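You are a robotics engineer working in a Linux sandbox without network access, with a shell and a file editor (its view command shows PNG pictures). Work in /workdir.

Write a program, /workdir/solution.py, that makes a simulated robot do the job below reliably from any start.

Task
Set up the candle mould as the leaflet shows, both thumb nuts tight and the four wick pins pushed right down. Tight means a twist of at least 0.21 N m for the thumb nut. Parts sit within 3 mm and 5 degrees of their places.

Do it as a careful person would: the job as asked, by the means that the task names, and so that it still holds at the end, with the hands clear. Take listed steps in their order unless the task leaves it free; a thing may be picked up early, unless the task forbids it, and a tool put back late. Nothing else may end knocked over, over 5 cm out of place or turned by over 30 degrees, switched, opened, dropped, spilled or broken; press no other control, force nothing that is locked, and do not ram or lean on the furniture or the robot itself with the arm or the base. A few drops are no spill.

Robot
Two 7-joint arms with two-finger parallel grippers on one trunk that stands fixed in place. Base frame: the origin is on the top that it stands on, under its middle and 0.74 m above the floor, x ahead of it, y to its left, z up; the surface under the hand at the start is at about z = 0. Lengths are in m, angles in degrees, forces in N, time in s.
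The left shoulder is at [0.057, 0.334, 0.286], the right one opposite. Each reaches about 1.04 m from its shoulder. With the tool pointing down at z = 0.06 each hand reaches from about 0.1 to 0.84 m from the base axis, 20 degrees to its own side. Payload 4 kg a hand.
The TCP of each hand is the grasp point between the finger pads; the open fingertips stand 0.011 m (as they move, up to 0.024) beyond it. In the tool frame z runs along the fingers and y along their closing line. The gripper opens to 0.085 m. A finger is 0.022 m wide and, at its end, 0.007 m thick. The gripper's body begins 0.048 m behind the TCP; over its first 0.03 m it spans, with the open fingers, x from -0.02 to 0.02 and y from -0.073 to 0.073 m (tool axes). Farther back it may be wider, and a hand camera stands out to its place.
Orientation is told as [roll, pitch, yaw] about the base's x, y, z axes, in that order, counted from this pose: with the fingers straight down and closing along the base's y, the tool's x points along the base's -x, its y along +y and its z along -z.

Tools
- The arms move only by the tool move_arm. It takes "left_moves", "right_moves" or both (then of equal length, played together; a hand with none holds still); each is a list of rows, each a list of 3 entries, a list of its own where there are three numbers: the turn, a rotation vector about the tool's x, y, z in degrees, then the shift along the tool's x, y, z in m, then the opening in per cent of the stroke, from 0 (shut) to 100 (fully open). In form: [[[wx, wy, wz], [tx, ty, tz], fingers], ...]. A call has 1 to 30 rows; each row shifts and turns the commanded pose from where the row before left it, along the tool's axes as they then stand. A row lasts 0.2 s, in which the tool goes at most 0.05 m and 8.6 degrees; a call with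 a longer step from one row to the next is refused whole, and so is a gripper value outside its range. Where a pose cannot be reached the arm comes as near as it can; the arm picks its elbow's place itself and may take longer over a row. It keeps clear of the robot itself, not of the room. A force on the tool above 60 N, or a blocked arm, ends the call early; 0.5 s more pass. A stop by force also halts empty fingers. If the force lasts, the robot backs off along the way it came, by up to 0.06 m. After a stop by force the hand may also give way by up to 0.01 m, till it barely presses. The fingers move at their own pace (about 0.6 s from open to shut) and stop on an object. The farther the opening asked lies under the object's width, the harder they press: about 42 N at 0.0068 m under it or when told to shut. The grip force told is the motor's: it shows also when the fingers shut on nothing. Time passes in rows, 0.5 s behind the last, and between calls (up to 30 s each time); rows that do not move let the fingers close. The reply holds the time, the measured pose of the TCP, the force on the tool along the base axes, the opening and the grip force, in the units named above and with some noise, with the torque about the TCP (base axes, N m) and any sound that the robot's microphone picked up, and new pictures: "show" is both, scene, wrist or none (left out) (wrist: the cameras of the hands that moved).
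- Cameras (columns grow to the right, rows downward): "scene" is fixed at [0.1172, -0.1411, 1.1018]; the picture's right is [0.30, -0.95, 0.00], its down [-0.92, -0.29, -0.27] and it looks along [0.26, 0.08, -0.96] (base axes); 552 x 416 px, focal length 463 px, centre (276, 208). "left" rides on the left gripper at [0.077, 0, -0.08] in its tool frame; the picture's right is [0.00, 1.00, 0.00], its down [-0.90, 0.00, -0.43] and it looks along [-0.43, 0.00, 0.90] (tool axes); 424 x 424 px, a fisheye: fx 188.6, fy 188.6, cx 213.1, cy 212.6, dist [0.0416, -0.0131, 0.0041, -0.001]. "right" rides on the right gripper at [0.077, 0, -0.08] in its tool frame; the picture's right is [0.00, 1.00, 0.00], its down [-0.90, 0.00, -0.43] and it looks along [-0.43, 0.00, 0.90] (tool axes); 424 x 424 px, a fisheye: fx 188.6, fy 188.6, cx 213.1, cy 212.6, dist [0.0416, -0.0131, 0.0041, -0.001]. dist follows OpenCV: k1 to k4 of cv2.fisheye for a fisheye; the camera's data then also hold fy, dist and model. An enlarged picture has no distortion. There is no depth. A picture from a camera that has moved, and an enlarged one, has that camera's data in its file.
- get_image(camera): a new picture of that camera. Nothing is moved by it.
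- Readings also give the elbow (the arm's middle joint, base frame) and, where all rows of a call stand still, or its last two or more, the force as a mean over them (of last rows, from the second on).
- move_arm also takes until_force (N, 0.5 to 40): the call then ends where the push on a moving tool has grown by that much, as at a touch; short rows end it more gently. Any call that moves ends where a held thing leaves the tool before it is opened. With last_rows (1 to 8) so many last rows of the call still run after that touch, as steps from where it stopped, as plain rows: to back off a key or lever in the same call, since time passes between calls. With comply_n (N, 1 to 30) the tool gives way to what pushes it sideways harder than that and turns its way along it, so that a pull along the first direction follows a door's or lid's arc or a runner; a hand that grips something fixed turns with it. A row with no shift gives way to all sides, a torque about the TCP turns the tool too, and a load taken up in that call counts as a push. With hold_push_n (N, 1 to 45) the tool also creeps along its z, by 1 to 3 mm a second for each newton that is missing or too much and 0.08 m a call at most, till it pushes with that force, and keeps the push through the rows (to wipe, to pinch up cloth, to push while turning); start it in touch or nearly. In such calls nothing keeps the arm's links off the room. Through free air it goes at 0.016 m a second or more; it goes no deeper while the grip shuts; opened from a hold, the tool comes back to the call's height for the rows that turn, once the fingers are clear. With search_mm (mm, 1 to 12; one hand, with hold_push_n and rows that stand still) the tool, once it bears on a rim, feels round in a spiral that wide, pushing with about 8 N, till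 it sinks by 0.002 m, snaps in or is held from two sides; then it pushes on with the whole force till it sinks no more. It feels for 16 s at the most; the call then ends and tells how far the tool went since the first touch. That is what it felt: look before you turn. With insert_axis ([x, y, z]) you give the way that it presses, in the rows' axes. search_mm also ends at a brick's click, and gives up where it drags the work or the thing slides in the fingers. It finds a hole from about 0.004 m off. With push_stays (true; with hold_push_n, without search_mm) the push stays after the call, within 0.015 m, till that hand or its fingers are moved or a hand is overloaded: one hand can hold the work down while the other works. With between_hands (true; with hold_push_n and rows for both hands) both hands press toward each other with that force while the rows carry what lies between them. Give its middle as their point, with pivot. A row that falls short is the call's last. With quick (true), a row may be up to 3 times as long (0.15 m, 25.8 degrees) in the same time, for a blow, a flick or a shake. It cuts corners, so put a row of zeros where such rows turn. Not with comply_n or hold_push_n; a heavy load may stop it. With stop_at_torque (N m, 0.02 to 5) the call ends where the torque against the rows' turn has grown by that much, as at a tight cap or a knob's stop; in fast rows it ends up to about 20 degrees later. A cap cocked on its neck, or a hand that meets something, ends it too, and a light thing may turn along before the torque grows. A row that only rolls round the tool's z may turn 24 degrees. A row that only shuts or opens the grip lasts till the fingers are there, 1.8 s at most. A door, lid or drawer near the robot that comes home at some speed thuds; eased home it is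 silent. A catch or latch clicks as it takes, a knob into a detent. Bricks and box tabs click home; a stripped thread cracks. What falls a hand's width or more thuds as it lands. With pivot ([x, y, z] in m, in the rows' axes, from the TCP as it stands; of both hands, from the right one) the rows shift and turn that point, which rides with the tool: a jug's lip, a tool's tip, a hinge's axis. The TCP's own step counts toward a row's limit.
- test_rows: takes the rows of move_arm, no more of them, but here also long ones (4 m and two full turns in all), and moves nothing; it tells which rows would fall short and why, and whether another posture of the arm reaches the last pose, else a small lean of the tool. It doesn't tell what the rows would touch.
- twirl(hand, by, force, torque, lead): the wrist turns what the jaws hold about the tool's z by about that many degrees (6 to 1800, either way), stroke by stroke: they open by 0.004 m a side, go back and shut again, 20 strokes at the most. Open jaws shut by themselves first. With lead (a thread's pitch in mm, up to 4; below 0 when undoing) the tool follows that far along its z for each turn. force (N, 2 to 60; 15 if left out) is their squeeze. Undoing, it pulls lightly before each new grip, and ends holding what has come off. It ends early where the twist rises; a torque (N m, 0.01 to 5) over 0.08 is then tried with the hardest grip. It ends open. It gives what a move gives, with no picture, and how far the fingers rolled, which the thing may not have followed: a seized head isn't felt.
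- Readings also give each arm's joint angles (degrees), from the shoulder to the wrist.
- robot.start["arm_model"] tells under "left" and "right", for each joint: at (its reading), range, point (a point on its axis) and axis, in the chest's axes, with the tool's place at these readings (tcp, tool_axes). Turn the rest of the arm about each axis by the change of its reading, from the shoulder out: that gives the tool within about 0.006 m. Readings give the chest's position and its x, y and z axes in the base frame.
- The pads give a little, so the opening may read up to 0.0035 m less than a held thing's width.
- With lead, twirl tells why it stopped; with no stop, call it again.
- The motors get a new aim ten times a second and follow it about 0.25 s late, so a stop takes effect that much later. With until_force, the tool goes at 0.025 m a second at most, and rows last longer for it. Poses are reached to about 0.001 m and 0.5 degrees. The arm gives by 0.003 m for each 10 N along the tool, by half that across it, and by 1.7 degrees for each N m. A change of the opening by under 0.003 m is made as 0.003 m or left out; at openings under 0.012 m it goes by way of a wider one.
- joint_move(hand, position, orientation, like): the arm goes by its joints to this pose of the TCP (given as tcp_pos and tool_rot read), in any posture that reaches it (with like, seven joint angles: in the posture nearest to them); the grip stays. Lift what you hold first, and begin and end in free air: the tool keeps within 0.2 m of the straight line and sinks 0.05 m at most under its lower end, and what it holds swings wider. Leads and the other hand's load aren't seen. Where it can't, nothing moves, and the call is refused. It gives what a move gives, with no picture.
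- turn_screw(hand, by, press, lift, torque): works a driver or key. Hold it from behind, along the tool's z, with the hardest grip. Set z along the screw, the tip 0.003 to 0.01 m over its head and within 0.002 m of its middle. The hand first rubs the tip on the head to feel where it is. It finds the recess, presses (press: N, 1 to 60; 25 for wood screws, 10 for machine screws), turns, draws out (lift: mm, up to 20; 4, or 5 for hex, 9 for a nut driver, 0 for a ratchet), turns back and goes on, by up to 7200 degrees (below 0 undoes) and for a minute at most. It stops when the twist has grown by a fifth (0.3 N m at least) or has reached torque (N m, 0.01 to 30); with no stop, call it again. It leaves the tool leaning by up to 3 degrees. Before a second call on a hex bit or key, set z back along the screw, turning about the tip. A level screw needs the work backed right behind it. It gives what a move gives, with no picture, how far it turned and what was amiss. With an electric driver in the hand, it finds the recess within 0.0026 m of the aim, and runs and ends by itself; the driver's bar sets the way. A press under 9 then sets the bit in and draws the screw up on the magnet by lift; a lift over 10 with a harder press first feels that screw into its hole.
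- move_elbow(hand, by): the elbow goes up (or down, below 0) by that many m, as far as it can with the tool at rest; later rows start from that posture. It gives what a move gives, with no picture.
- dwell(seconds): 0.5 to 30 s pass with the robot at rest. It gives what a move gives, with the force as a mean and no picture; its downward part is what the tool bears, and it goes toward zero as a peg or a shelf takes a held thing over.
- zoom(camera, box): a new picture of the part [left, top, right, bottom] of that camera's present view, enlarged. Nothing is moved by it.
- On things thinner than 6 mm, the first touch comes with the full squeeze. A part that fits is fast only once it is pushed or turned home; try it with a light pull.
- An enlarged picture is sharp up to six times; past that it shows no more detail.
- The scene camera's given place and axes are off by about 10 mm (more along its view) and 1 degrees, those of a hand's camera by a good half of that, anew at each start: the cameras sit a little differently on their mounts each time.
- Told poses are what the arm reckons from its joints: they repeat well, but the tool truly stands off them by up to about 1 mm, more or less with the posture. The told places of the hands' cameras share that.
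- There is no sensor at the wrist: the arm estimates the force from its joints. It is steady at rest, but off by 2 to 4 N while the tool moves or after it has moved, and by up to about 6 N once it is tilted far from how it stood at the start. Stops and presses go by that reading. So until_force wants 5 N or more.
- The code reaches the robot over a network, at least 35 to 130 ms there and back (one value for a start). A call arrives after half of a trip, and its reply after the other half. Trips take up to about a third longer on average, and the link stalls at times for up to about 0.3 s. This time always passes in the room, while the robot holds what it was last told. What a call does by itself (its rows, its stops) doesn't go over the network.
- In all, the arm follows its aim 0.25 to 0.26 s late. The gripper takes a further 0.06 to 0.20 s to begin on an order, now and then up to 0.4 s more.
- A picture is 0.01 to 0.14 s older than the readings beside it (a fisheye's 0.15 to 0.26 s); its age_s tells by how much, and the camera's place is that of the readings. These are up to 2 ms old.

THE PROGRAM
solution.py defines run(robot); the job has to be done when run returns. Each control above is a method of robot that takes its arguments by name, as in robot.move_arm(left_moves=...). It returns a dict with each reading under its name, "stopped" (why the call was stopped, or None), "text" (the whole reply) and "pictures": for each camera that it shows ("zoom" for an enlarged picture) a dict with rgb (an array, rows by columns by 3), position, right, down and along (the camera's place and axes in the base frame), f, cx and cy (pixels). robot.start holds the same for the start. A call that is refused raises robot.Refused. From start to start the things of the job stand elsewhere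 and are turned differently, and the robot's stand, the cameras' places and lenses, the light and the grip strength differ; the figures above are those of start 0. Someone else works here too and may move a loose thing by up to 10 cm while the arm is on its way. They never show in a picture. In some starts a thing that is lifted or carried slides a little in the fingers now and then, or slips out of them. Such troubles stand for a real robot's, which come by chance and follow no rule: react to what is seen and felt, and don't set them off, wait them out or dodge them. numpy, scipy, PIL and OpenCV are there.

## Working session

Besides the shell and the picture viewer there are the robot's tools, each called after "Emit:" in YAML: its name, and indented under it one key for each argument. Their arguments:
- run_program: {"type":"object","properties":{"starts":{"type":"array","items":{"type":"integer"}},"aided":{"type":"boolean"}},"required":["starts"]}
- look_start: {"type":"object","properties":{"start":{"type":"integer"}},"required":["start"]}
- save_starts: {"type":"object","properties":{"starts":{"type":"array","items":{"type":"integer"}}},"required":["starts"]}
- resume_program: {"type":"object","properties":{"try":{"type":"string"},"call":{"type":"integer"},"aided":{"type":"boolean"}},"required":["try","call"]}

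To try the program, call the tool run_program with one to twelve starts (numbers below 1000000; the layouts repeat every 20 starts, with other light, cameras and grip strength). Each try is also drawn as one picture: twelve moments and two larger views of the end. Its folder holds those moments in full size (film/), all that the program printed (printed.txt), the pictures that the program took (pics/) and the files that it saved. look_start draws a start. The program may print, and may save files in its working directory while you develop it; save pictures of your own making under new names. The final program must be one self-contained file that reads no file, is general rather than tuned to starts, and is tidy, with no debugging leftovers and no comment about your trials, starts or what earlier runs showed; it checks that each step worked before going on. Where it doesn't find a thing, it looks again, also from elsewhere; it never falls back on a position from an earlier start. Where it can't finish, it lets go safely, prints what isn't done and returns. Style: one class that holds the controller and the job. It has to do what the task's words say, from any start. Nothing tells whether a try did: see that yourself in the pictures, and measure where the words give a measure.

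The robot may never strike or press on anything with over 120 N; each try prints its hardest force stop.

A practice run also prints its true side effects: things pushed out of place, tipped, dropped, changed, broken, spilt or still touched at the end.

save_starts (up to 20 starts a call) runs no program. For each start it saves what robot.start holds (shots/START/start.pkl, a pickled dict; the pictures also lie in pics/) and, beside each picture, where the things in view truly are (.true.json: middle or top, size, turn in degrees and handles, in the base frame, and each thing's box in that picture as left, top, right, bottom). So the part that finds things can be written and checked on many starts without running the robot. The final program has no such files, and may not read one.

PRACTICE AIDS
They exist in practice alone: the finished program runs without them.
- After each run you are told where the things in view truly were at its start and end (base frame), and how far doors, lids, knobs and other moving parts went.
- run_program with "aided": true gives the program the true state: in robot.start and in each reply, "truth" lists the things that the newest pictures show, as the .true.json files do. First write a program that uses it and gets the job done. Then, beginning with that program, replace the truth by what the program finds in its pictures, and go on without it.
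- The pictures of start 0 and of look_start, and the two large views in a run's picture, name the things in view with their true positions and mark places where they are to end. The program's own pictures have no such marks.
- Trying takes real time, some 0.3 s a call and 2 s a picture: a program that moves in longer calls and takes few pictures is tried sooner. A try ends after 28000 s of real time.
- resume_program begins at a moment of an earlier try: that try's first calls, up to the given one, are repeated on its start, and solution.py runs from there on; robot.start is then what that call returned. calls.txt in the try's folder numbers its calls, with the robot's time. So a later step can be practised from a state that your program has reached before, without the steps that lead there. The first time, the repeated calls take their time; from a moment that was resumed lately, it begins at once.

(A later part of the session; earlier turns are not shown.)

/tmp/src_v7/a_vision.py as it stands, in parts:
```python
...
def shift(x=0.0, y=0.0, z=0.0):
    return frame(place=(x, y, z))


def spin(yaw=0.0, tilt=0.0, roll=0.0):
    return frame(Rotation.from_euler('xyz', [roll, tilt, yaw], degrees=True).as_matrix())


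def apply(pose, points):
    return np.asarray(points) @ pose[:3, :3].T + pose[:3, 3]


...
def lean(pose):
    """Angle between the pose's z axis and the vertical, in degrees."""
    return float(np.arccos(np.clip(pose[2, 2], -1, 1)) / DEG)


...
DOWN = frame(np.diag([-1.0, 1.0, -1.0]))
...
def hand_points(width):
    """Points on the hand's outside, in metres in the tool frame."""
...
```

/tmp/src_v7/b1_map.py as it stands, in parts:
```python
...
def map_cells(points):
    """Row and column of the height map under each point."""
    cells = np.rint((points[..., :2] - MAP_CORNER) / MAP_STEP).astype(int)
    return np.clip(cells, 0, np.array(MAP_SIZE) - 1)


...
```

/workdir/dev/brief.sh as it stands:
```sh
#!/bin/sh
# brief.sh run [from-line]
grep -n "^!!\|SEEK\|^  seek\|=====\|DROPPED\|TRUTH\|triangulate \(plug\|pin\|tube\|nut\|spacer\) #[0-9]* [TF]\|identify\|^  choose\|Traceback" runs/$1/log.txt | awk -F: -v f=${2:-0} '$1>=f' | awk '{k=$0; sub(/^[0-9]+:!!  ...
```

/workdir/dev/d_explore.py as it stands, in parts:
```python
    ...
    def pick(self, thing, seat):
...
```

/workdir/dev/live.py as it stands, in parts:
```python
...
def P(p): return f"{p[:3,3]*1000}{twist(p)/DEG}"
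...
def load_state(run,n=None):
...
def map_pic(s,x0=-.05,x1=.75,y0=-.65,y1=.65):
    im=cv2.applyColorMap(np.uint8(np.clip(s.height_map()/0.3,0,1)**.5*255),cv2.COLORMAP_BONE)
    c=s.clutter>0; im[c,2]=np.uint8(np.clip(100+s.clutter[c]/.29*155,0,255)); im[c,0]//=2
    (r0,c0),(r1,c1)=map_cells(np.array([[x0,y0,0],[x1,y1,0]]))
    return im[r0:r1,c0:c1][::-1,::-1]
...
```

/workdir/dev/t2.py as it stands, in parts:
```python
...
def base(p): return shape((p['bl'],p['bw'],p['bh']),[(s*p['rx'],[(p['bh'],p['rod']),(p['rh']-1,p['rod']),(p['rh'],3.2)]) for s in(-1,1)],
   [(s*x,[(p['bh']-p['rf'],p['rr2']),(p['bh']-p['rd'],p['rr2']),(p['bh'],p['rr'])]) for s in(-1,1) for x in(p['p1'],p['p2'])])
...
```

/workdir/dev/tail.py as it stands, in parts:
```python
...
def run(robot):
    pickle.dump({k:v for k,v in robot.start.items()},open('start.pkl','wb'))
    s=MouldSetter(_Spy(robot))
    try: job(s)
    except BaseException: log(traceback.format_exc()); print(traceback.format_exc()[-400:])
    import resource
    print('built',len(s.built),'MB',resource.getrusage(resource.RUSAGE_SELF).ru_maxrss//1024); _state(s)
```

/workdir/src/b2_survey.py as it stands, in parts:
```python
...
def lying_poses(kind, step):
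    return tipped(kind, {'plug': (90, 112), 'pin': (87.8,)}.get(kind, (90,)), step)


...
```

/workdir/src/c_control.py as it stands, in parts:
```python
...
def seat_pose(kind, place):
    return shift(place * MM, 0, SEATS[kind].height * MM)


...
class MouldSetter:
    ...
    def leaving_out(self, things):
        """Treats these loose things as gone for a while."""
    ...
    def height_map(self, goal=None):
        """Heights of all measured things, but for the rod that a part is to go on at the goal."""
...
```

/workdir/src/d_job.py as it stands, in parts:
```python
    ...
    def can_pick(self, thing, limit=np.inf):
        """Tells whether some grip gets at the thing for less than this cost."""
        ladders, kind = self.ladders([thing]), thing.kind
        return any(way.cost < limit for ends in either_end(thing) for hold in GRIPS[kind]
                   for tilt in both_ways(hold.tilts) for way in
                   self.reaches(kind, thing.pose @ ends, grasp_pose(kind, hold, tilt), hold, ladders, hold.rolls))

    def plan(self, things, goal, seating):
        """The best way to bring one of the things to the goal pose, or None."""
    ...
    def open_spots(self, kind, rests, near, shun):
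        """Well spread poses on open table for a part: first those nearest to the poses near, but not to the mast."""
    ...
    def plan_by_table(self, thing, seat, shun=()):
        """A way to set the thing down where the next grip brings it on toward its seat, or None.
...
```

```bash
cd /workdir && sed -n 552,623p runs/021_start136/log.txt | cut -c1-260; ls runs/021_start136/state*; tail -30 runs/021_start136/printed.txt | cut -c1-300
```

```text
  choose 10s left cost 9.9 pick 0.0 put 0.0 w30 tilt -15 nut at [ 385.9 -194.7    0. ] lean 0 SPOT [ 224.1 -127.2] lean 0
      #596 t977 move_ l  [355.3 -67.6 225. ] [ -0.2  -2.1 -57.7] F[-1.3  0.2 -3.6] T[-15 -38 -16] w41.2 g0 
      #597 t981 joint l  [ 385.6 -194.3  225.2] [ -0.1 -15.    0.2] F[-0.4  1.   0.8] T[-34   0 -11] w41.2 g0 
    fit locate nut #599 [ 0.2 -0.  -0.1][ 0. -0. -0.] m0.94 n134
      #600 t983 move_ l  [ 386.2 -195.5  225.1] [ -0.2 -15.    0.2] F[-0.8  1.6  0.9] T[-39  -5 -11] w41.2 g0 
      #601 t990 move_ l until=9 [ 385.  -192.9   56. ] [  0.  -14.9  -0.3] F[-0.5  0.4  0.7] T[-7  8  2] w41.2 g0 
    fit locate nut #602 [ 0.5 -0.2 -0.4][-0. -0.  0.] m0.85 n130
      #603 t993 move_ l until=9 [ 386.4 -194.8   26.8] [  0.3 -15.3   0.1] F[ 0.5 -0.5 -0.6] T[-5 -8 13] w41.2 g0 
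      #604 t994 move_ l  [ 386.4 -194.8   27. ] [  0.3 -15.3   0.1] F[ 0.5 -0.4 -0.3] T[-7 -6 13] w28.8 g39 
      #605 t995 move_ l  [ 386.9 -194.3   47.1] [  0.3 -15.3   0.1] F[-1.4 -0.4 -2.9] T[  4 -29 -11] w28.8 g39 
      #606 t997 move_ l  [ 386.3 -195.   227.6] [  0.3 -15.2   0.1] F[-0.1  1.7 -3. ] T[-37 -14  -5] w28.8 g39 
      #607 t1002 joint l  [ 267.7 -147.   222.7] [ -0.2 -14.9  80.9] F[-0.7  0.6 -0.7] T[-10 -10 -10] w0.0 g21 stopped (left hand): the held thing left the tool
!! travel: RuntimeError the nut has slipped out
!! set_down: RuntimeError the nut has slipped out
!! take: RuntimeError the nut has slipped out
!! install: RuntimeError the nut has slipped out
  SEEK nut [ 267.7 -147.    12. ]
      #608 t1005 joint l  [ 267.6 -146.5  224.4] [  0.    0.2 120. ] F[-2.1  1.  -1.8] T[-24 -49  -8] w0.0 g21 
      #610 t1007 move_ l  [ 267.7 -146.7  225. ] [  0.   0. 120.] F[-2.4  0.2 -1.7] T[-19 -39  -5] w85.1 g0 
    identify nut #611 at [ 267.7 -147.    12. ] floor 0 cpu 10 None
      #612 t1022 joint l  [457.2 413.  345. ] [ -0.1   0.1 149.9] F[-1.3 -0.6 -1.1] T[ 16 -37   2] w85.1 g0 
      #613 t1026 joint l  [ 60.3 594.8 420. ] [   0.     0.  -179.7] F[ 1.2  3.1 -1.3] T[-42  11  -2] w85.1 g0 
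      #615 t1031 joint r  [ 326.1 -420.6  420.6] [  -0.1   -0.3 -112.4] F[ 0.2 -0.9  0.7] T[ 12 -11  -2] w29.7 g0 
      #616 t1035 joint r  [244.2 -97.2 419.7] [  0.    0.  -44.9] F[ 0.3 -0.3 -0.2] T[ 9 -7  2] w29.7 g0 
      #618 t1037 move_ r  [244.2 -97.1 419.5] [ -0.1   0.1 -44.9] F[ 0.6 -0.4 -0.3] T[11 -4  1] w85.1 g0 
      #626 t1040 joint r  [163.3   3.1 420.3] [ -0.1   0.  -44.9] F[ 1.1 -1.2 -0.1] T[14 -1  3] w85.1 g0 
      #628 t1042 move_ r  [163.8   2.7 420.4] [ -0.1   0.1 -44.9] F[ 1.2 -1.2  0.1] T[15  0  3] w85.1 g0 
  suspects 2s nut False [ 300 -246   15]0 [270 110   0]0 [ 298 -246    0]0 [480 -10   0]0 [ 568 -636    0]0
      #636 t1050 joint r  [ 300.1 -246.   224.7] [   0.     0.1 -150. ] F[ 0.   0.1 -1.1] T[-4 -6 -1] w85.1 g0 
      #638 t1052 move_ r  [ 300.1 -245.9  224.6] [   0.1    0.1 -149.9] F[-0.1 -0.1 -0.9] T[ 0 -5  0] w85.1 g0 
    identify nut #639 at [ 300. -246.   15.] floor 0 cpu 5 [ 303.9 -251.6    7.8] lean 180 askew False m0.75 n92
  seek 22s nut [ 267.7 -147.    12. ] missing 0
  choose 60s left cost 41.2 pick 0.0 put 2.5 w30 tilt 45 nut at [ 303.9 -251.6   15.8] lean 180 SPOT [ 224.3 -207.2] lean 90
      #640 t1083 move_ l  [ 60.7 594.9 419.9] [   0.     0.  -179.8] F[ 1.   2.8 -1.6] T[-39  12   2] w41.7 g0 
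      #641 t1089 joint r  [  61.8 -595.2  419.9] [   0.1    0.  -180. ] F[ 0.5 -1.   0.1] T[12  5 -7] w85.1 g0 
      #643 t1096 joint l  [489.7 466.3 339.7] [ -26.5    1.5 -177.6] F[-0.9  2.  -1.3] T[-23 -15 -12] w42.0 g0 
      #644 t1100 joint l  [554.  106.8 289.6] [-27.4  26.3 171.5] F[-1.1  1.2 -0.9] T[-18  -2 -21] w41.7 g0 
      #645 t1103 joint l  [ 291.3 -250.   224.9] [  0.1  44.9 170.2] F[-0.3  0.5 -0.6] T[-12   5 -10] w41.7 g0 
    fit locate nut #647 [-0.1  0.2 -0.1][ 0.  0. -0.] m0.78 n80
      #648 t1105 move_ l  [ 291.1 -248.9  225. ] [  0.1  44.9 170.2] F[-0.6  0.  -0.4] T[-1 -5  5] w42.0 g0 
      #649 t1113 move_ l until=9 [ 291.9 -248.3   54.4] [ -0.1  45.2 169.7] F[-0.1 -0.9 -0.4] T[ 5  8 11] w41.7 g0 
    fit locate nut #650 [-0.5 -0.2 -0.7][ 0.  0. -0.] m0.72 n80
      #651 t1115 move_ l until=9 [ 290.6 -249.7   24.9] [ -0.1  45.2 169.7] F[ 0.8  1.1 -0.2] T[-29  20  -4] w41.7 g0 
      #652 t1117 move_ l  [ 290.6 -249.9   26.2] [ -0.2  45.3 169.7] F[0.9 1.9 1.3] T[-29   5 -14] w29.7 g38 
      #653 t1118 move_ l  [ 291.2 -249.3   46.1] [ -0.1  45.2 169.8] F[ 0.1  2.6 -3.5] T[-39 -11 -36] w29.7 g39 
      #654 t1120 move_ l  [ 290.6 -250.2  226.7] [ -0.2  45.2 169.7] F[-0.6  1.1 -3.5] T[-28 -28  -9] w29.7 g39 
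      #655 t1123 joint l  [ 275.5 -165.   150.6] [ -15.2    5.1 -172.7] F[-0.3  0.3 -1.1] T[ -7 -12  -2] w29.7 g38 
      #656 t1126 joint l  [ 236.  -207.5  227.6] [   0.   -45.2 -179.8] F[-0.9  1.6 -2.7] T[-25  -8  17] w29.7 g38 
    fit look_in_hand nut #658 [-0.3  0.   0.8][-0.   0.8 -0. ] m0.63 n67
    fit look_in_hand nut #658 [-0.3  0.   0.8][-0.   0.8 -0. ] m0.63 n67
    fit look_in_hand nut #658 [-1.3  0.   0.5][0.  9.9 0. ] m0.74 n70
      #659 t1137 move_ l until=9 [ 229.  -208.5   59.4] [  2.2 -54.4 177.7] F[-1.3  1.4 -2.8] T[-15 -31  13] w29.7 g38 stopped in row 22 (left hand): the arm was blocked (hand on something outside) the left wrist leant on something, up to 67 N hardest press of
      #660 t1140 move_ l until=6 [ 231.9 -213.    47.1] [  2.7 -54.6 177.2] F[-1.2  2.2 -2.5] T[-24  -9  28] w29.7 g39 stopped in row 12 (left hand): the arm was blocked (hand on something outside) the left wrist leant on something, up to 66 N hardest press of
      #661 t1142 move_ l until=10 [ 231.9 -212.4   46.9] [  2.7 -54.5 176.9] F[-1.5  2.1 -2.2] T[-19 -23  33] w29.7 g39 stopped in row 6 (left hand): the arm was blocked (hand on something outside) the left wrist leant on something, up to 69 N hardest press of
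!! set_down: RuntimeError the nut meets something on the table
!! take: RuntimeError the nut meets something on the table
!! install: RuntimeError the nut meets something on the table
      #662 t1142 move_ l  [ 231.7 -212.4   66.2] [  2.7 -54.5 176.9] F[-2.   2.  -3.4] T[-24 -10   7] w29.7 g39  the left wrist leant on something, up to 6 N hardest press of base, trunk or arm so far: 62 N stops so far: 3
      #663 t1144 move_ l  [ 232.8 -212.3  225.5] [  2.7 -54.4 177. ] F[-0.9  2.8 -3.7] T[-35  11  33] w29.7 g38  hardest press of base, trunk or arm so far: 62 N stops so far: 3
      #664 t1148 joint l  [ 253.4 -192.4  149.6] [ -12.7   -6.2 -174.3] F[-2.5  0.4 -1.6] T[ -9 -55 -10] w29.7 g39  hardest press of base, trunk or arm so far: 62 N stops so far: 3
      #665 t1150 joint l  [ 293.1 -250.   230. ] [  0.   34.8 170.1] F[ 1.3  1.6 -2.5] T[-21  11 -30] w29.7 g38  hardest press of base, trunk or arm so far: 62 N stops so far: 3
    fit look_in_hand nut #667 [-0.1 -0.  -0. ][0.  1.2 0. ] m0.76 n84
      #668 t1160 move_ l until=9 [ 295.5 -250.3   37.8] [  0.3  34.3 169.8] F[ 1.1  0.2 -0.2] T[ 6 23 -8] w29.7 g39  hardest press of base, trunk or arm so far: 62 N stops so far: 3
      #669 t1162 move_ l until=6 [ 293.6 -251.1   28.6] [  0.2  34.3 170.1] F[0.2 1.1 0.3] T[-17   3 -10] w29.1 g37 stopped in row 7 (left hand): TOUCH hardest press of base, trunk or arm so far: 62 N stops so far: 3
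      #670 t1163 move_ l  [ 293.6 -251.1   28.4] [  0.1  34.3 170.1] F[ 0.2  1.1 -0.4] T[-15   5 -10] w40.3 g0  hardest press of base, trunk or arm so far: 62 N stops so far: 3
      #671 t1164 move_ l  [ 293.5 -250.7   49. ] [  0.2  34.2 170.2] F[ 0.4  0.8 -3.2] T[-17  -9 -13] w40.3 g0  hardest press of base, trunk or arm so far: 62 N stops so far: 3
      #672 t1166 move_ l  [ 293.7 -251.5  225. ] [  0.2  34.2 170.2] F[-0.5  0.5 -0.8] T[-27 -14  -9] w40.3 g0  hardest press of base, trunk or arm so far: 62 N stops so far: 3
!! choose: RuntimeError no nut can be reached
!! take: RuntimeError no nut can be reached
!! install: RuntimeError no nut can be reached
!! choose: RuntimeError no nut can be reached
!! take: RuntimeError no nut can be reached
runs/021_start136/state0119.pkl
runs/021_start136/state0151.pkl
runs/021_start136/state0187.pkl
runs/021_start136/state0240.pkl
runs/021_start136/state0292.pkl
runs/021_start136/state0324.pkl
runs/021_start136/state0354.pkl
runs/021_start136/state0391.pkl
runs/021_start136/state0421.pkl
runs/021_start136/state0463.pkl
runs/021_start136/state0493.pkl
runs/021_start136/state0526.pkl
runs/021_start136/state0562.pkl
runs/021_start136/state0595.pkl
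runs/021_start136/state0607.pkl
runs/021_start136/state0675.pkl
Stopped: no nut can be reached. Not done: 1 x nut, 4 x pin
built 13 MB 507
```

```bash
cd /workdir && grep -n "def hand_points" -A28 src/*.py | cut -c1-160; ls runs/021_start136 | grep -v "^f\|^state\|^chart"; ls runs/021_start136/film; python - <<'E'
exec(open('dev/live.py').read())
s=load_state('021_start136',607)
print('leaflet',P(s.leaflet),'wall',P(s.wall),'base',P(s.base))
for t in s.loose: print(t.kind,P(t.pose))
im=map_pic(s)
cv2.imwrite('v/a.png',np.ascontiguousarray(cv2.resize(np.ascontiguousarray(im),None,fx=1.5,fy=1.5)))
E
```

```text
src/a_vision.py:230:def hand_points(width):
src/a_vision.py-231-    """Points on the hand's outside, in metres in the tool frame."""
src/a_vision.py-232-    others = [[[-55, -19, -120], [-30, 19, -79]], [[30, -20, -125], [99, 20, -79]],
src/a_vision.py-233-              [[-45, -46, -165], [80, 46, -138]]]
src/a_vision.py-234-    points = []
src/a_vision.py-235-    for low, high in list(finger_boxes(width)) + others:
src/a_vision.py-236-        axes = [np.linspace(a, b, int((b - a) / 5) + 2) for a, b in zip(low, high)]
src/a_vision.py-237-        grid = np.stack(np.meshgrid(*axes), -1).reshape(-1, 3)
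src/a_vision.py-238-        points.append(grid[((grid == low) | (grid == high)).any(1)])
src/a_vision.py-239-    for z in np.arange(-80, -360, -8):
src/a_vision.py-240-        radius = np.interp(-z, [80, 100, 165, 170, 280, 300], [30, 38, 38, 46, 46, 52])
src/a_vision.py-241-        points += [circle(0, z, r)[::4, :3] for r in (radius, radius - 6)]
src/a_vision.py-242-    return np.vstack(points) * MM
src/a_vision.py-243-
src/a_vision.py-244-
src/a_vision.py-245-# ------------------------------------------------------------------ vision
src/a_vision.py-246-
src/a_vision.py-247-def camera_pose(picture):
src/a_vision.py-248-    left, _, right = np.linalg.svd(np.column_stack([picture['right'], picture['down'], picture['along']]))
src/a_vision.py-249-    return frame(left @ right, picture['position'])
src/a_vision.py-250-
src/a_vision.py-251-
src/a_vision.py-252-def make_view(picture, pose):
src/a_vision.py-253-    """A picture, taken from this pose, with its colour gradients and their noise."""
src/a_vision.py-254-    smooth = cv2.GaussianBlur(picture['rgb'].astype(np.float32), (0, 0), 1.0)
src/a_vision.py-255-    gx, gy = (cv2.Sobel(smooth, cv2.CV_32F, *order, scale=16) for order in ((1, 0), (0, 1)))
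src/a_vision.py-256-    noise = max(32.0, float(np.median(np.sqrt((gx ** 2 + gy ** 2).sum(2)))))
src/a_vision.py-257-    return Bag(pose=pose, f=picture['f'], centre=np.array([picture['cx'], picture['cy']]) - 0.5, dist=None,
src/a_vision.py-258-               rgb=np.uint8(smooth), gx=np.int16(gx), gy=np.int16(gy), noise=noise)
calls.txt
i0079.jpg
i0079.pkl
i0083.jpg
i0083.pkl
i0087.jpg
i0087.pkl
i0106.jpg
i0106.pkl
i0611.jpg
i0611.pkl
i0639.jpg
i0639.pkl
log.txt
pics
printed.txt
solution.py
start.pkl
00_0s.png
01_41s.png
02_88s.png
03_135s.png
04_198s.png
05_278s.png
06_354s.png
07_505s.png
08_706s.png
09_921s.png
10_1031s.png
11_1208s.png
leaflet [536.4  17.1  -0. ][-0.   0.   2.6] wall [761.4  27.2  -0. ][-0.   0.   0.1] base [349.4  69.4  -0.3][-0.  -0.  92.6]
pin [ 440.6 -268.7    6. ][-0. -0. -0.]
pin [ 440.7 -230.2    6. ][-0. -0. -0.]
pin [ 440.7 -308.     6. ][ 0. -0.  0.]
pin [ 440.7 -191.3    6. ][-0. -0. -0.]
```

View /workdir/v/a.png

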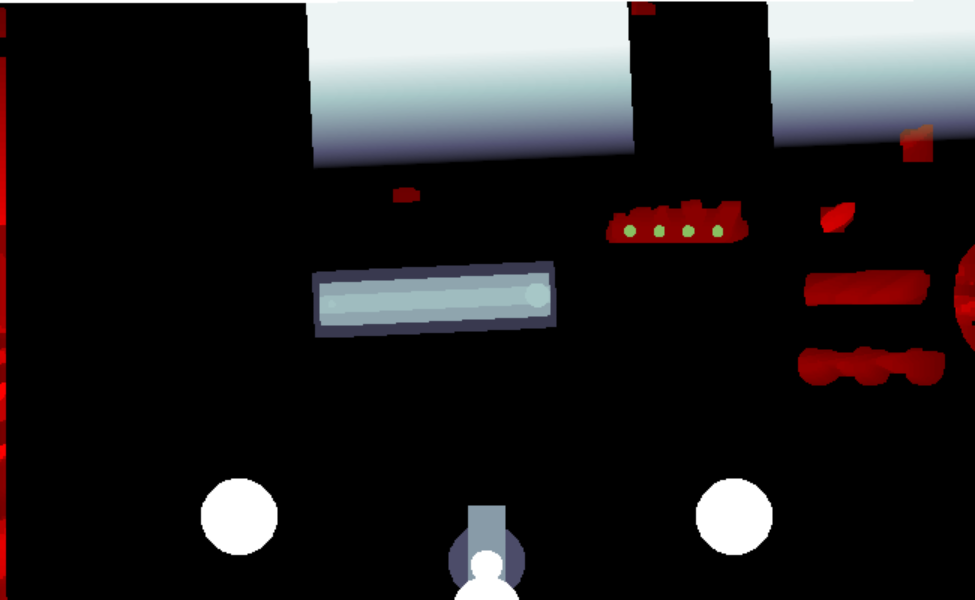

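```bash
cd /workdir && grep "#659\|#660\|#661" runs/021_start136/log.txt | cut -c1-500; python - <<'E'
import cv2,numpy as np
a=[cv2.imread(f'runs/021_start136/film/{n}.png') for n in ('10_1031s','11_1208s')]
print(a[0].shape)
cv2.imwrite('v/b.png',np.hstack(a))
E
```

```text
      #659 t1137 move_ l until=9 [ 229.  -208.5   59.4] [  2.2 -54.4 177.7] F[-1.3  1.4 -2.8] T[-15 -31  13] w29.7 g38 stopped in row 22 (left hand): the arm was blocked (hand on something outside) the left wrist leant on something, up to 67 N hardest press of base, trunk or arm so far: 57 N stops so far: 1
      #660 t1140 move_ l until=6 [ 231.9 -213.    47.1] [  2.7 -54.6 177.2] F[-1.2  2.2 -2.5] T[-24  -9  28] w29.7 g39 stopped in row 12 (left hand): the arm was blocked (hand on something outside) the left wrist leant on something, up to 66 N hardest press of base, trunk or arm so far: 57 N stops so far: 2
      #661 t1142 move_ l until=10 [ 231.9 -212.4   46.9] [  2.7 -54.5 176.9] F[-1.5  2.1 -2.2] T[-19 -23  33] w29.7 g39 stopped in row 6 (left hand): the arm was blocked (hand on something outside) the left wrist leant on something, up to 69 N hardest press of base, trunk or arm so far: 62 N stops so far: 3
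(400, 640, 3)
```

View /workdir/v/b.png

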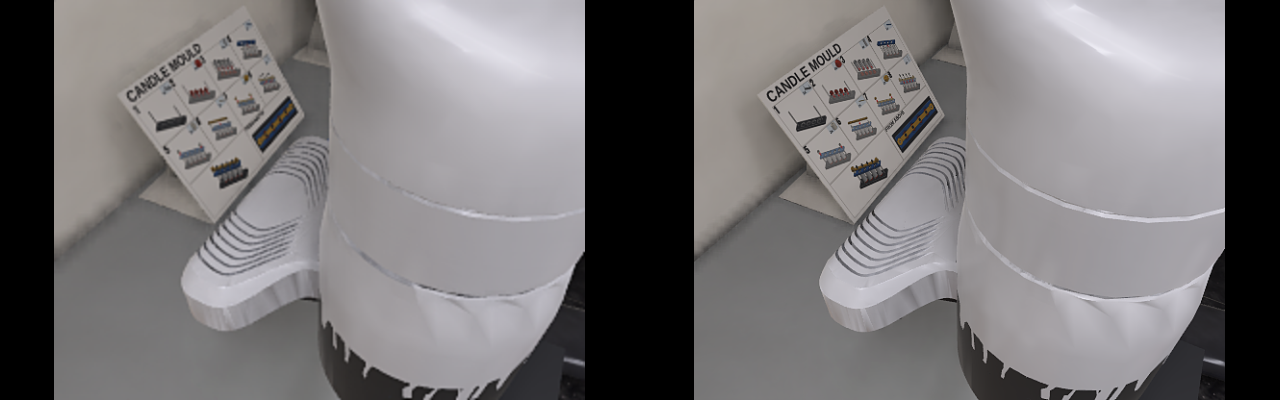

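```bash
cd /workdir && sed -n 655,663p runs/021_start136/calls.txt; grep -l "leant on" runs/0*/log.txt; grep -h "leant on" runs/01[89]*/log.txt runs/02*/log.txt | cut -c1-250 | head -20
```

```text
655 1122.9 s joint_move
656 1125.9 s joint_move
657 1127.0 s dwell
658 1127.0 s zoom
659 1136.9 s move_arm
660 1139.7 s move_arm
661 1141.5 s move_arm
662 1142.5 s move_arm
663 1144.2 s move_arm
runs/021_start136/log.txt
      #659 t1137 move_ l until=9 [ 229.  -208.5   59.4] [  2.2 -54.4 177.7] F[-1.3  1.4 -2.8] T[-15 -31  13] w29.7 g38 stopped in row 22 (left hand): the arm was blocked (hand on something outside) the left wrist leant on something, up to 67 N hardes
      #660 t1140 move_ l until=6 [ 231.9 -213.    47.1] [  2.7 -54.6 177.2] F[-1.2  2.2 -2.5] T[-24  -9  28] w29.7 g39 stopped in row 12 (left hand): the arm was blocked (hand on something outside) the left wrist leant on something, up to 66 N hardes
      #661 t1142 move_ l until=10 [ 231.9 -212.4   46.9] [  2.7 -54.5 176.9] F[-1.5  2.1 -2.2] T[-19 -23  33] w29.7 g39 stopped in row 6 (left hand): the arm was blocked (hand on something outside) the left wrist leant on something, up to 69 N hardes
      #662 t1142 move_ l  [ 231.7 -212.4   66.2] [  2.7 -54.5 176.9] F[-2.   2.  -3.4] T[-24 -10   7] w29.7 g39  the left wrist leant on something, up to 6 N hardest press of base, trunk or arm so far: 62 N stops so far: 3
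```

```bash
cd /workdir && cat dev/t26.py | head -40; python - <<'E'
exec(open('dev/live.py').read())
s=load_state('021_start136',675)
for t in s.loose: print(t.kind,P(t.pose),t.askew)
tool=shift(.229,-.2085,.0594)@spin(177.7,-54.4,2.2)@DOWN
pts=apply(tool,hand_points(30)); h=s.height_map()
d=pts[:,2]-h[tuple(map_cells(pts).T)]; k=d.argmin(); print(d[k]*1000,pts[k]*1000)
nut=[t for t in s.loose if t.kind=='nut'][0]
print(s.can_pick(nut))
seat=s.base@seat_pose('nut',137.5)
lying=[pose for pose in lying_poses('nut', 90) if lean(pose) < 100]
print(len(lying))
t0=time.time()
for spot in s.open_spots('nut',lying,(seat,nut.pose),()):
    with s.leaving_out([nut]):
        on=s.plan([Bag(kind='nut',pose=spot)],shift(*spot[:2,3]),False)
    p=s.plan([nut],spot,False)
    print(P(spot),on and (round(on.cost,1),on.pick.cost,on.put.cost,on.tilt,on.hold.width),p and (round(p.cost,1),p.tilt),round(time.time()-t0))
E
```

```text
exec(open('/workdir/dev/t20.py').read().split("if __name__")[0])
def tryit(s,kind,x):
    seat=shift(z=PROUD.get(kind,0)*MM)@s.base@seat_pose(kind,x)
    for k in range(4):
        things=[t for t in s.loose if t.kind==kind and getattr(t,'test',0)]
        t0=time.process_time()
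        try: p=s.choose(things,seat)
        except Trouble as e: print('   ',e,f'{time.process_time()-t0:.0f}s'); return
        print('   ',p.arm.name,f'cost {p.cost:.1f} pick {p.pick.cost:.1f} w{p.hold.width} tips {p.hold.tips} tilt {p.tilt} yaw {p.hold.yaw}',p.thing.kind,p.spot is not None and (p.spot[:3,3]*1000,round(lean(p.spot))),f'{time.process_time()-t0:.0f}s',flush=True)
        if p.spot is None: return
        p.thing.pose=p.spot@p.put.turned
def lay(kind,pose,xy):
    t=Bag(kind=kind,pose=pose,askew=False,test=1); t.pose=shift(*(np.array(xy)*MM-hub(t)[:2,3]))@pose; return t
if sys.argv[1]=='a':
    s=load_state('019_start139'); print(len(s.built),[(t.kind,hub(t)[:3,3]*1000,lean(t.pose)) for t in s.loose if t.kind=='spacer'])
    for t in s.loose:
        if t.kind=='spacer' and lean(t.pose)>20: t.test=1
    for a in s.arms: a.held=None
    s=load_state('019_start149'); print(len(s.built),[(t.kind,hub(t)[:3,3]*1000,lean(t.pose)) for t in s.loose])
    pk=pickle.load(open('runs/019_start149/i1297.pkl','rb')); v=mkv(pk[0][0]); th=identify(v,'pin',pk[2],pk[5],[(SHAPES[k],p) for k,p in pk[3]]); th.test=1; print(hub(th)[:3,3]*1000,th.pose[:3,3]*1000)
    s.loose=[th]; tryit(s,'pin',90)
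else:
    s=load_state('019_start138'); print(len(s.built),P(s.base),[(t.kind,hub(t)[:3,3]*1000,lean(t.pose)) for t in s.loose])
    th=Bag(kind='pin',askew=True,test=1); d=unit(np.array([-.0227,.0737,-.0135])); c=np.array([.416,-.069,.041])
    th.pose=frame(turn(unit(np.cross([0,0,1],d))*np.arccos(d[2])),c-d*.0775); print(hub(th)[:3,3]*1000,lean(th.pose))
    s.loose=[th]; tryit(s,'pin',90)
pin [ 440.6 -268.7    6. ][-0. -0. -0.] False
pin [ 440.7 -230.2    6. ][-0. -0. -0.] False
pin [ 440.7 -308.     6. ][ 0. -0.  0.] False
pin [ 440.7 -191.3    6. ][-0. -0. -0.] False
nut [ 303.  -252.8   15.1][179.3 -15.7  -0. ] False
-7.313799793334713 [ 437.2 -197.   153.2]
True
4
[ 304.2 -167.    15. ][-0.1 90.   0.1] None (np.float64(12.9), 45) 6
[ 304.2 -167.    15. ][-69.4  69.2  69.4] None None 10
[ 304.2 -167.    15. ][ 127.2    0.2 -127.2] (np.float64(13.0), np.float64(0.0), np.float64(0.0), -45, 30) None 15
[ 304.2 -167.    15. ][ 69.2  69.4 -69.2] None None 19
[224.  -87.2  15. ][ 69.2  69.4 -69.2] None (np.float64(23.7), 60) 25
[ 224.1 -127.2   15. ][-0.1 90.   0.1] None (np.float64(23.3), 60) 30
[ 224.1 -127.2   15. ][-69.4  69.2  69.4] None (np.float64(22.1), 60) 35
[ 224.1 -127.2   15. ][ 127.2    0.2 -127.2] None (np.float64(23.7), 60) 40
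[223.3 192.8  15. ][-0.1 90.   0.1] None None 43
[223.3 192.8  15. ][-69.4  69.2  69.4] None (np.float64(11.8), 45) 47
[223.3 192.8  15. ][ 127.2    0.2 -127.2] None None 51
[ 224.5 -287.2   15. ][-0.1 90.   0.1] (np.float64(42.7), np.float64(0.0), np.float64(26.0), 60, 30) None 55
[ 224.5 -287.2   15. ][-69.4  69.2  69.4] (np.float64(43.6), np.float64(0.0), np.float64(26.0), 60, 30) None 59
[ 224.5 -287.2   15. ][ 127.2    0.2 -127.2] None (np.float64(22.7), 60) 63
```

```bash
cd /workdir && python - <<'E'
exec(open('dev/live.py').read())
import cProfile,pstats
s=load_state('021_start136',675)
nut=[t for t in s.loose if t.kind=='nut'][0]
seat=s.base@seat_pose('nut',137.5)
cProfile.run("s.plan_by_table(nut,seat)",'/tmp/prof')
pstats.Stats('/tmp/prof').sort_stats('cumtime').print_stats(16)
E
for r in 145 148; do dev/brief.sh 021_start$r 0 150 | tail -32; echo; done
```

```text
Tue Dec 29 03:51:43 2026    /tmp/prof

         6478093 function calls (6478085 primitive calls) in 58.414 seconds

   Ordered by: cumulative time
   List reduced from 212 to 16 due to restriction <16>

   ncalls  tottime  percall  cumtime  percall filename:lineno(function)
        1    0.000    0.000   58.475   58.475 {built-in method builtins.exec}
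        1    0.000    0.000   58.475   58.475 <string>:1(<module>)
        1    0.137    0.137   58.475   58.475 <string>:1616(plan_by_table)
       17    0.020    0.001   57.000    3.353 <string>:1575(plan)
      431    1.176    0.003   47.257    0.110 <string>:1545(reaches)
    11484    1.788    0.000   19.800    0.002 <string>:1013(posture)
    26385    5.127    0.000   15.865    0.001 <string>:463(is_clear)
    16603    0.065    0.000   10.604    0.001 {built-in method builtins.all}
    27299    5.465    0.000   10.254    0.000 <string>:435(map_cells)
    33911    0.172    0.000    9.805    0.000 <string>:1552(<genexpr>)
       34    0.042    0.001    9.595    0.282 <string>:1539(ladders)
     5889    0.040    0.000    9.370    0.002 {built-in method builtins.sum}
     8613    0.103    0.000    9.322    0.001 <string>:1559(<genexpr>)
     5838    0.019    0.000    9.193    0.002 {built-in method builtins.next}
    68549    8.753    0.000    8.894    0.000 <string>:47(apply)
    35304    6.730    0.000    8.011    0.000 <string>:1000(forward)


264: choose 1s left cost 0.5 pick 0.0 put 0.0 w40 tilt 0 tube at [455.5 276.1 0. ] lean 0
277:DROPPED tube [331.3 -43.7 285.2]
278:TRUTH [('mould tube', [0.333, -0.101, 0.071], [0.026, 0.116]), ('mould tube', [0.473, -0.062, 0.02], [-0.005, 0.045]), ('mould tube', [0.404, 0.42
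279:!! take: dropped on purpose
281: SEEK tube [331.3 -43.7 12. ]
284: identify tube #317 at [331.3 -43.7 12. ] floor 38 cpu 3 None
295: identify tube #345 at [405.1 -57.2 0. ] floor 0 cpu 6 None
298: identify tube #349 at [405.2 58.4 0. ] floor 0 cpu 6 None
301: identify tube #353 at [471.4 -71.1 0. ] floor 0 cpu 3 [473.2 -61.8 20.3] lean 90 askew False m0.91 n153
302: seek 25s tube [331.3 -43.7 12. ] missing 0
303: choose 2s left cost 1.5 pick 0.0 put 0.0 w40 tilt 0 tube at [403.9 423.7 0. ] lean 0
339: install 5s tube -30 done at call 389, t 674, real 1387 cpu 133
340: choose 1s left cost 0.7 pick 0.0 put 0.0 w40 tilt 0 tube at [306.6 357.9 0. ] lean 0
372: install 5s tube 30 done at call 420, t 720, real 1510 cpu 137
373: choose 8s left cost 10.8 pick 2.5 put 0.0 w20 tilt 10 bar at [424.5 -0.5 12.3] lean 0 SPOT [464.2 219.9] lean 0
392: choose 22s left cost 28.7 pick 5.0 put 2.0 w40 tilt 75 tube at [ 468.6 -106.6 20.3] lean 90 SPOT [464. 299.9] lean 0
405:DROPPED tube [478. 116.8 218.8]
406:TRUTH [('mould tube', [0.333, -0.101, 0.071], [0.026, 0.116]), ('mould tube', [0.475, 0.089, 0.02], [-0.008, 0.048]), ('mould tube', [0.327, -0.04
407:!! take: dropped on purpose
411: SEEK tube [478. 116.8 12. ]
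414: identify tube #466 at [478. 116.8 12. ] floor 0 cpu 3 [475.4 88.6 19.9] lean 90 askew False m0.85 n140
415: seek 3s tube [478. 116.8 12. ] missing 0
416: choose 19s right cost 25.7 pick 1.0 put 2.0 w40 tilt 75 tube at [485.5 44.8 19.9] lean 90 SPOT [304. 299.5] lean 0
438: choose 1s left cost 1.5 pick 0.0 put 0.0 w40 tilt 0 tube at [303.2 300.9 0. ] lean 0
474: install 26s tube 90 done at call 526, t 973, real 2042 cpu 201
475: choose 0s left cost 1.2 pick 0.0 put 1.0 w54 tilt 0 plate at [204.9 -0. 8.4] lean 1
488:DROPPED plate [313.6 -18.9 226.2]
489:TRUTH [('pouring plate', [0.266, -0.008, 0.02], [0.0, 0.04])]
490:!! take: dropped on purpose
492: SEEK plate [313.6 -18.9 12. ]
500: seek 5s plate [313.6 -18.9 12. ] missing 0
501:!! choose: no plate can be reached

685: seek 48s bar [347.3 86.6 12. ] missing 1
686:!! take: no bar is to be seen
688: SEEK bar [374.1 80.7 -0.1]
723: seek 47s bar [374.1 80.7 -0.1] missing 1
724:!! take: no bar is to be seen
726: SEEK bar [374.1 80.7 -0.1]
761: seek 47s bar [374.1 80.7 -0.1] missing 1
762:!! take: no bar is to be seen
764: SEEK bar [374.1 80.7 -0.1]
799: seek 40s bar [374.1 80.7 -0.1] missing 1
800:!! take: no bar is to be seen
802: SEEK bar [374.1 80.7 -0.1]
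837: seek 39s bar [374.1 80.7 -0.1] missing 1
838:!! take: no bar is to be seen
840: SEEK bar [374.1 80.7 -0.1]
875: seek 40s bar [374.1 80.7 -0.1] missing 1
876:!! take: no bar is to be seen
878: SEEK bar [374.1 80.7 -0.1]
913: seek 38s bar [374.1 80.7 -0.1] missing 1
914:!! take: no bar is to be seen
916: SEEK bar [374.1 80.7 -0.1]
951: seek 37s bar [374.1 80.7 -0.1] missing 1
952:!! take: no bar is to be seen
954: SEEK bar [374.1 80.7 -0.1]
989: seek 42s bar [374.1 80.7 -0.1] missing 1
990:!! take: no bar is to be seen
992: SEEK bar [374.1 80.7 -0.1]
1027: seek 40s bar [374.1 80.7 -0.1] missing 1
1028:!! take: no bar is to be seen
1030: SEEK bar [374.1 80.7 -0.1]
1032:Traceback (most recent call last):
1049: if _truth['sk']>MAXSEEK[0]: raise SystemExit('too many seeks')
```

```bash
cd /workdir && for d in runs/01[3-9]_* runs/02*; do [ -f $d/log.txt ] || continue; n=$(grep -c "=====" $d/log.txt); s=$(grep -n "left the tool" $d/log.txt | cut -d: -f1 | while read l; do k=$(sed -n "$l,$((l+3))p" $d/log.txt | grep -o "the [a-z]* has slipped" | head -1 | cut -d' ' -f2); t=$(sed -n "${l}p" $d/log.txt | grep -o " t[0-9]* [a-z_]*"); echo -n "$k($t) "; done); echo "$(basename $d) built=$n $s"; done | grep -v "built=0 $"
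```

```text
013_start100 built=3 ( t321 joint) () () 
013_start101 built=5 
013_start113 built=11 
014_start113 built=8 
016_start111 built=8 
016_start118 built=14 
017_start120 built=18 
017_start121 built=18 
017_start123 built=14 
017_start124 built=8 
017_start125 built=15 
017_start126 built=3 plug( t417 joint) 
017_start128 built=8 
017_start131 built=18 
018_start132 built=3 
018_start133 built=2 plug( t215 joint) plug( t392 move_) 
018_start134 built=18 
018_start135 built=1 plug( t168 joint) 
018_start136 built=2 ( t2648 joint) () 
018_start138 built=1 
018_start139 built=8 
018_start146 built=7 
018_start149 built=1 
019_start132 built=18 
019_start136 built=7 
019_start137 built=18 
019_start138 built=17 
019_start139 built=10 spacer( t390 move_) tube( t550 joint) tube( t712 move_) 
019_start146 built=15 
019_start149 built=17 
020_start100 built=17 plug( t289 move_) plug( t619 move_) 
020_start126 built=13 plug( t192 move_) plate( t762 move_) 
020_start133 built=17 plug( t286 joint) 
020_start135 built=18 
020_start136 built=14 tube( t720 joint) spacer( t1196 joint) spacer( t1305 joint) 
020_start138 built=16 
020_start139 built=15 pin( t1003 move_) ( t2420 joint) 
020_start146 built=11 
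020_start149 built=14 
021_start100 built=18 plug( t324 move_) tube( t502 move_) tube( t574 move_) tube( t729 move_) 
021_start126 built=18 
021_start133 built=18 
021_start135 built=18 
021_start136 built=13 nut( t1002 joint) 
021_start139 built=18 
021_start142 built=16 
021_start145 built=8 
021_start148 built=11 plug( t190 joint) 
```

```bash
cd /workdir && dev/brief.sh 021_start142 0 150 | awk '/install.*nut 137/{f=1} f' | head -60
```

```text
789: install 4s nut 137.5 done at call 840, t 1523, real 3886 cpu 301
790: choose 2s right cost 1.4 pick 0.0 put 0.0 w14 tilt 0 pin at [ 440.8 -308.3 6. ] lean 0
834: install 6s pin -90 done at call 885, t 1591, real 4151 cpu 307
835: choose 2s right cost 0.3 pick 0.0 put 0.0 w14 tilt 0 pin at [ 440.5 -192.6 6. ] lean 0
848:DROPPED pin [426.3 -67.3 362.6]
849:TRUTH [('wick pin', [0.464, -0.091, 0.005], [-0.009, 0.018]), ('wick pin', [0.441, -0.231, 0.084], [0.006, 0.161]), ('wick pin', [0.441, -0.27, 0.
850:!! take: dropped on purpose
852: SEEK pin [426.3 -67.3 12. ]
855: identify pin #905 at [426.3 -67.3 12. ] floor 20 cpu 0 None
863: identify pin #929 at [ 380. -108. 154.] floor 170 cpu 0 None
866: identify pin #933 at [396. 118. 154.] floor 154 cpu 0 None
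869: identify pin #937 at [394. 58. 154.] floor 154 cpu 0 None
893: triangulate pin #955 False [447.2 -25. 6.6] lean 83
910: triangulate pin #971 False [453.3 -43.2 5.2] lean 87
927: triangulate pin #987 False [436.7 20.9 24.9] lean 82
947: triangulate pin #1013 False [ 472.5 -102.9 13.1] lean 80
964: triangulate pin #1029 False [435. -25.4 0.1] lean 91
981: triangulate pin #1045 False [ 443.1 -102.5 115.3] lean 11
1003: triangulate pin #1074 False [445.7 -16. 43. ] lean 50
1020: triangulate pin #1090 False [447.3 -24.7 6.7] lean 85
1037: triangulate pin #1106 False [435.9 -72.4 33.6] lean 65
1057: triangulate pin #1132 False [466.4 -80.6 -22.5] lean 85
1074: triangulate pin #1148 False [ 474.4 -141.1 -18.1] lean 110
1090: triangulate pin #1164 False [ 422. -165.7 31.8] lean 88
1109: triangulate pin #1193 False [ 442. -341.1 -44.1] lean 76
1112: identify pin #1205 at [ 404. -120. 154.] floor 124 cpu 0 None
1115: identify pin #1209 at [416. 176. 154.] floor 124 cpu 0 None
1121: identify pin #1223 at [408. -2. 154.] floor 124 cpu 0 None
1124: identify pin #1227 at [ 408. -100. 154.] floor 124 cpu 0 None
1141: triangulate pin #1231 False [ 492.4 -186.1 -0.5] lean 95
1161: triangulate pin #1257 False [418.9 32. 25.8] lean 83
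1176: triangulate pin #1273 False [ 520.4 -214.7 66.1] lean 96
1190: triangulate pin #1286 False [ 480.5 -193.9 5.4] lean 102
1212: triangulate pin #1311 False [ 483.4 -161.1 1.3] lean 91
1213:!! go_over: no hand can get over a place
1219: identify pin #1331 at [600. 108. 154.] floor 163 cpu 0 None
1223: identify pin #1336 at [592. -78. 154.] floor 164 cpu 0 None
1230: identify pin #1351 at [504. 84. 154.] floor 0 cpu 0 None
1231:!! go_over: no hand can get over a place
1248: triangulate pin #1358 False [ 500. -396.2 174.3] lean 34
1263: triangulate pin #1370 False [ 512.7 -420.2 35.2] lean 128
1264: seek 153s pin [426.3 -67.3 12. ] missing 1
1265: choose 2s right cost 0.4 pick 0.0 put 0.0 w14 tilt 0 pin at [ 440.7 -230.9 6. ] lean 0
1308: install 5s pin -30 done at call 1422, t 2673, real 5932 cpu 468
1309: choose 1s right cost 0.4 pick 0.0 put 0.0 w14 tilt 0 pin at [ 440.5 -269.3 6. ] lean 0
1335:Traceback (most recent call last):
1375:Traceback (most recent call last):
```

```bash
cd /workdir && sed -n 875,893p runs/021_start142/log.txt | cut -c1-200; grep -n "def triangulate" -B1 -A32 src/b2_survey.py; python - <<'E'
import cv2,numpy as np
a=[cv2.imread(f'runs/021_start142/t{n:04d}.jpg') for n in (955,1090)]
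print(a[0].shape)
cv2.imwrite('v/a.png',np.vstack(a))
E
```

```text
NUT {'name': 'thumb nut', 'centre': [0.387, -0.111, 0.168], 'size': [0.03, 0.03, 0.016], 'yaw': 52.0, 'tilt': 0, 'foot_top_z': [0.16, 0.176]}
  suspects 2s pin False [442  -4   0]101 [452 -55  -1]98 [434  14  38]73 [453 -70  31]84 [ 471 -141   28]79 [ 445 -104  132]21 [455 -30  27]96 [ 458 -104   55]42 [ 470 -103    8]120 [468 -86   5]107
      #952 t1682 joint l  [447.9 -30.3 224.3] [ 0.  -0.1 60.1] F[ 0.  -0.4  0.8] T[  2 -13  13] w84.9 g0 
      #954 t1684 move_ l  [447.9 -30.5 225.1] [-0.1  0.  60.1] F[-0.2 -0.8  0.7] T[  4 -14   8] w84.9 g0 
      #956 t1691 joint l  [448.1 -30.3 224.9] [  0.1   0.  179.9] F[ 1.  -0.2  0.6] T[ 16  15 -19] w84.9 g0 
      #958 t1693 move_ l  [448.1 -30.2 224.8] [  0.1   0.  179.8] F[ 1.  -0.1  0.6] T[ 16  15 -18] w84.9 g0 
      #960 t1698 joint l  [437.5 490.  347.6] [  0.3   0.1 179.3] F[ 1.4 -1.4 -0.3] T[ 18   1 -17] w84.9 g0 
      #961 t1702 joint l  [ 66.1 594.4 419.8] [ -0.1  -0.1 178.2] F[ 1.1 -0.5 -1.1] T[ 16 -11 -11] w84.9 g0 
      #963 t1708 joint r  [ 408.1 -505.9  340.1] [   0.1   -0.7 -120.9] F[ 0.1 -1.3 -0.7] T[ 18 -16   0] w85.1 g0 
      #964 t1711 joint r  [448.4 -30.5 225. ] [ -0.1   0.2 -60. ] F[ 1.5 -2.3 -0.6] T[52 11  4] w85.1 g0 
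      #966 t1713 move_ r  [448.4 -30.5 225.1] [ -0.1   0.2 -60. ] F[ 1.5 -2.4 -0.5] T[52 11  4] w85.1 g0 
    fit triangulate pin #955 [-19.9   3.   -0. ][-0.   0.   1.2] m0.34 n70
    fit triangulate pin #955 [ -0.3  -2.2 -11.4][ 0.3 18.5 -0.9] m0.47 n239
    fit triangulate pin #955 [ 0.1 -0.1 -0.2][-0.   0.2 -0. ] m0.51 n252
    fit triangulate pin #955 [-0.1  0.   0. ][ 0.  -0.1  0. ] m0.51 n252
    fit triangulate pin #955 [-0.  -0.1 -0. ][ 0.  -0.  -0.6] m0.54 n99
    fit triangulate pin #959 [ 0.2 -1.6 -0.6][ 0.   0.1 -0.1] m0.40 n64
    fit triangulate pin #967 [-0.2 -0.4  0.1][ 0.  0. -0.] m0.66 n102
    triangulate pin #955 False [447.2 -25.    6.6] lean 83
278-
279:def triangulate(views, thing, screens):
280-    """Refits a roughly known part in the first view, then in all; tells whether they bear it out."""
281-    form, centre = SHAPES[thing.kind], hub(thing)[:3, 3]
282-    for count, spans in ((1, (24, 24, 0, 0, 0, 8)), (3, (2, 2, 36, 0, 24, 0)), (3, (3, 3, 8, 0, 8, 2)), (3, None)):
283-        ray = unit(centre - views[0].pose[:3, 3])
284-        side = unit(np.cross(ray, thing.pose[:3, 2]))
285-        pivot = frame(np.column_stack([np.cross(side, ray), side, ray]), centre)
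286-        part = inv(pivot) @ thing.pose
287-        sigmas = (9, 9, 9, 8, 8, 8) if count > 1 else (9, 9, 0.3, 0.1, 0.1, 8)
288-        pivot = measure(views[:count], [(form, part)], pivot, sigmas, spans, screens).pose
289-        thing.pose, centre = pivot @ part, pivot[:3, 3]
290-    fits = [measure([view], [(form, part)], pivot, (2, 2, 2, 1, 1, 1), (2, 2, 0, 0, 0, 0), screens) for view in views]
291-    agree = sum(found.match > 0.5 and found.count > 25 and has_colour(view, thing) for view, found in zip(views, fits))
292-    return agree > 1 and underside(thing.kind, thing.pose) > -0.006
293-
294-
295-def blob_places(charts, kind, blobs):
296-    """For each blob of a part's size, the place in it that most looks like a fallen part of this kind."""
297-    seen = np.array([raised(chart, chart.seen, 0.012) for chart in charts])
298-    colour = sum(raised(chart, chart.colours[LOOKS[kind].colour], 0.012) * mask for chart, mask in zip(charts, seen))
299-    colour = cv2.blur(np.float32(colour / np.maximum(seen.sum(0), 1)), (7, 7))
300-    count, labels, sizes, _ = cv2.connectedComponentsWithStats(np.uint8(blobs))
301-    masks = (labels == k for k in range(1, count) if 40 < sizes[k, cv2.CC_STAT_AREA] < 3000)
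302-    return [shift(*(MAP_POINTS[mask].mean(0) if kind == 'tube' else MAP_POINTS[mask][colour[mask].argmax()]))
303-            for mask in masks]
304-
305-
306-def thin_lines(charts, outlines):
307-    """The ends of thin grey lines that the charts agree on, and how well they do."""
308-    masks = []
309-    for chart in charts:
310-        grey = past_outlines(chart, outlines) & (cv2.dilate(np.uint8(coloured(chart)), np.ones((5, 5))) == 0)
311-        light = np.float32(chart.colours['light'])
(424, 1272, 3)
```

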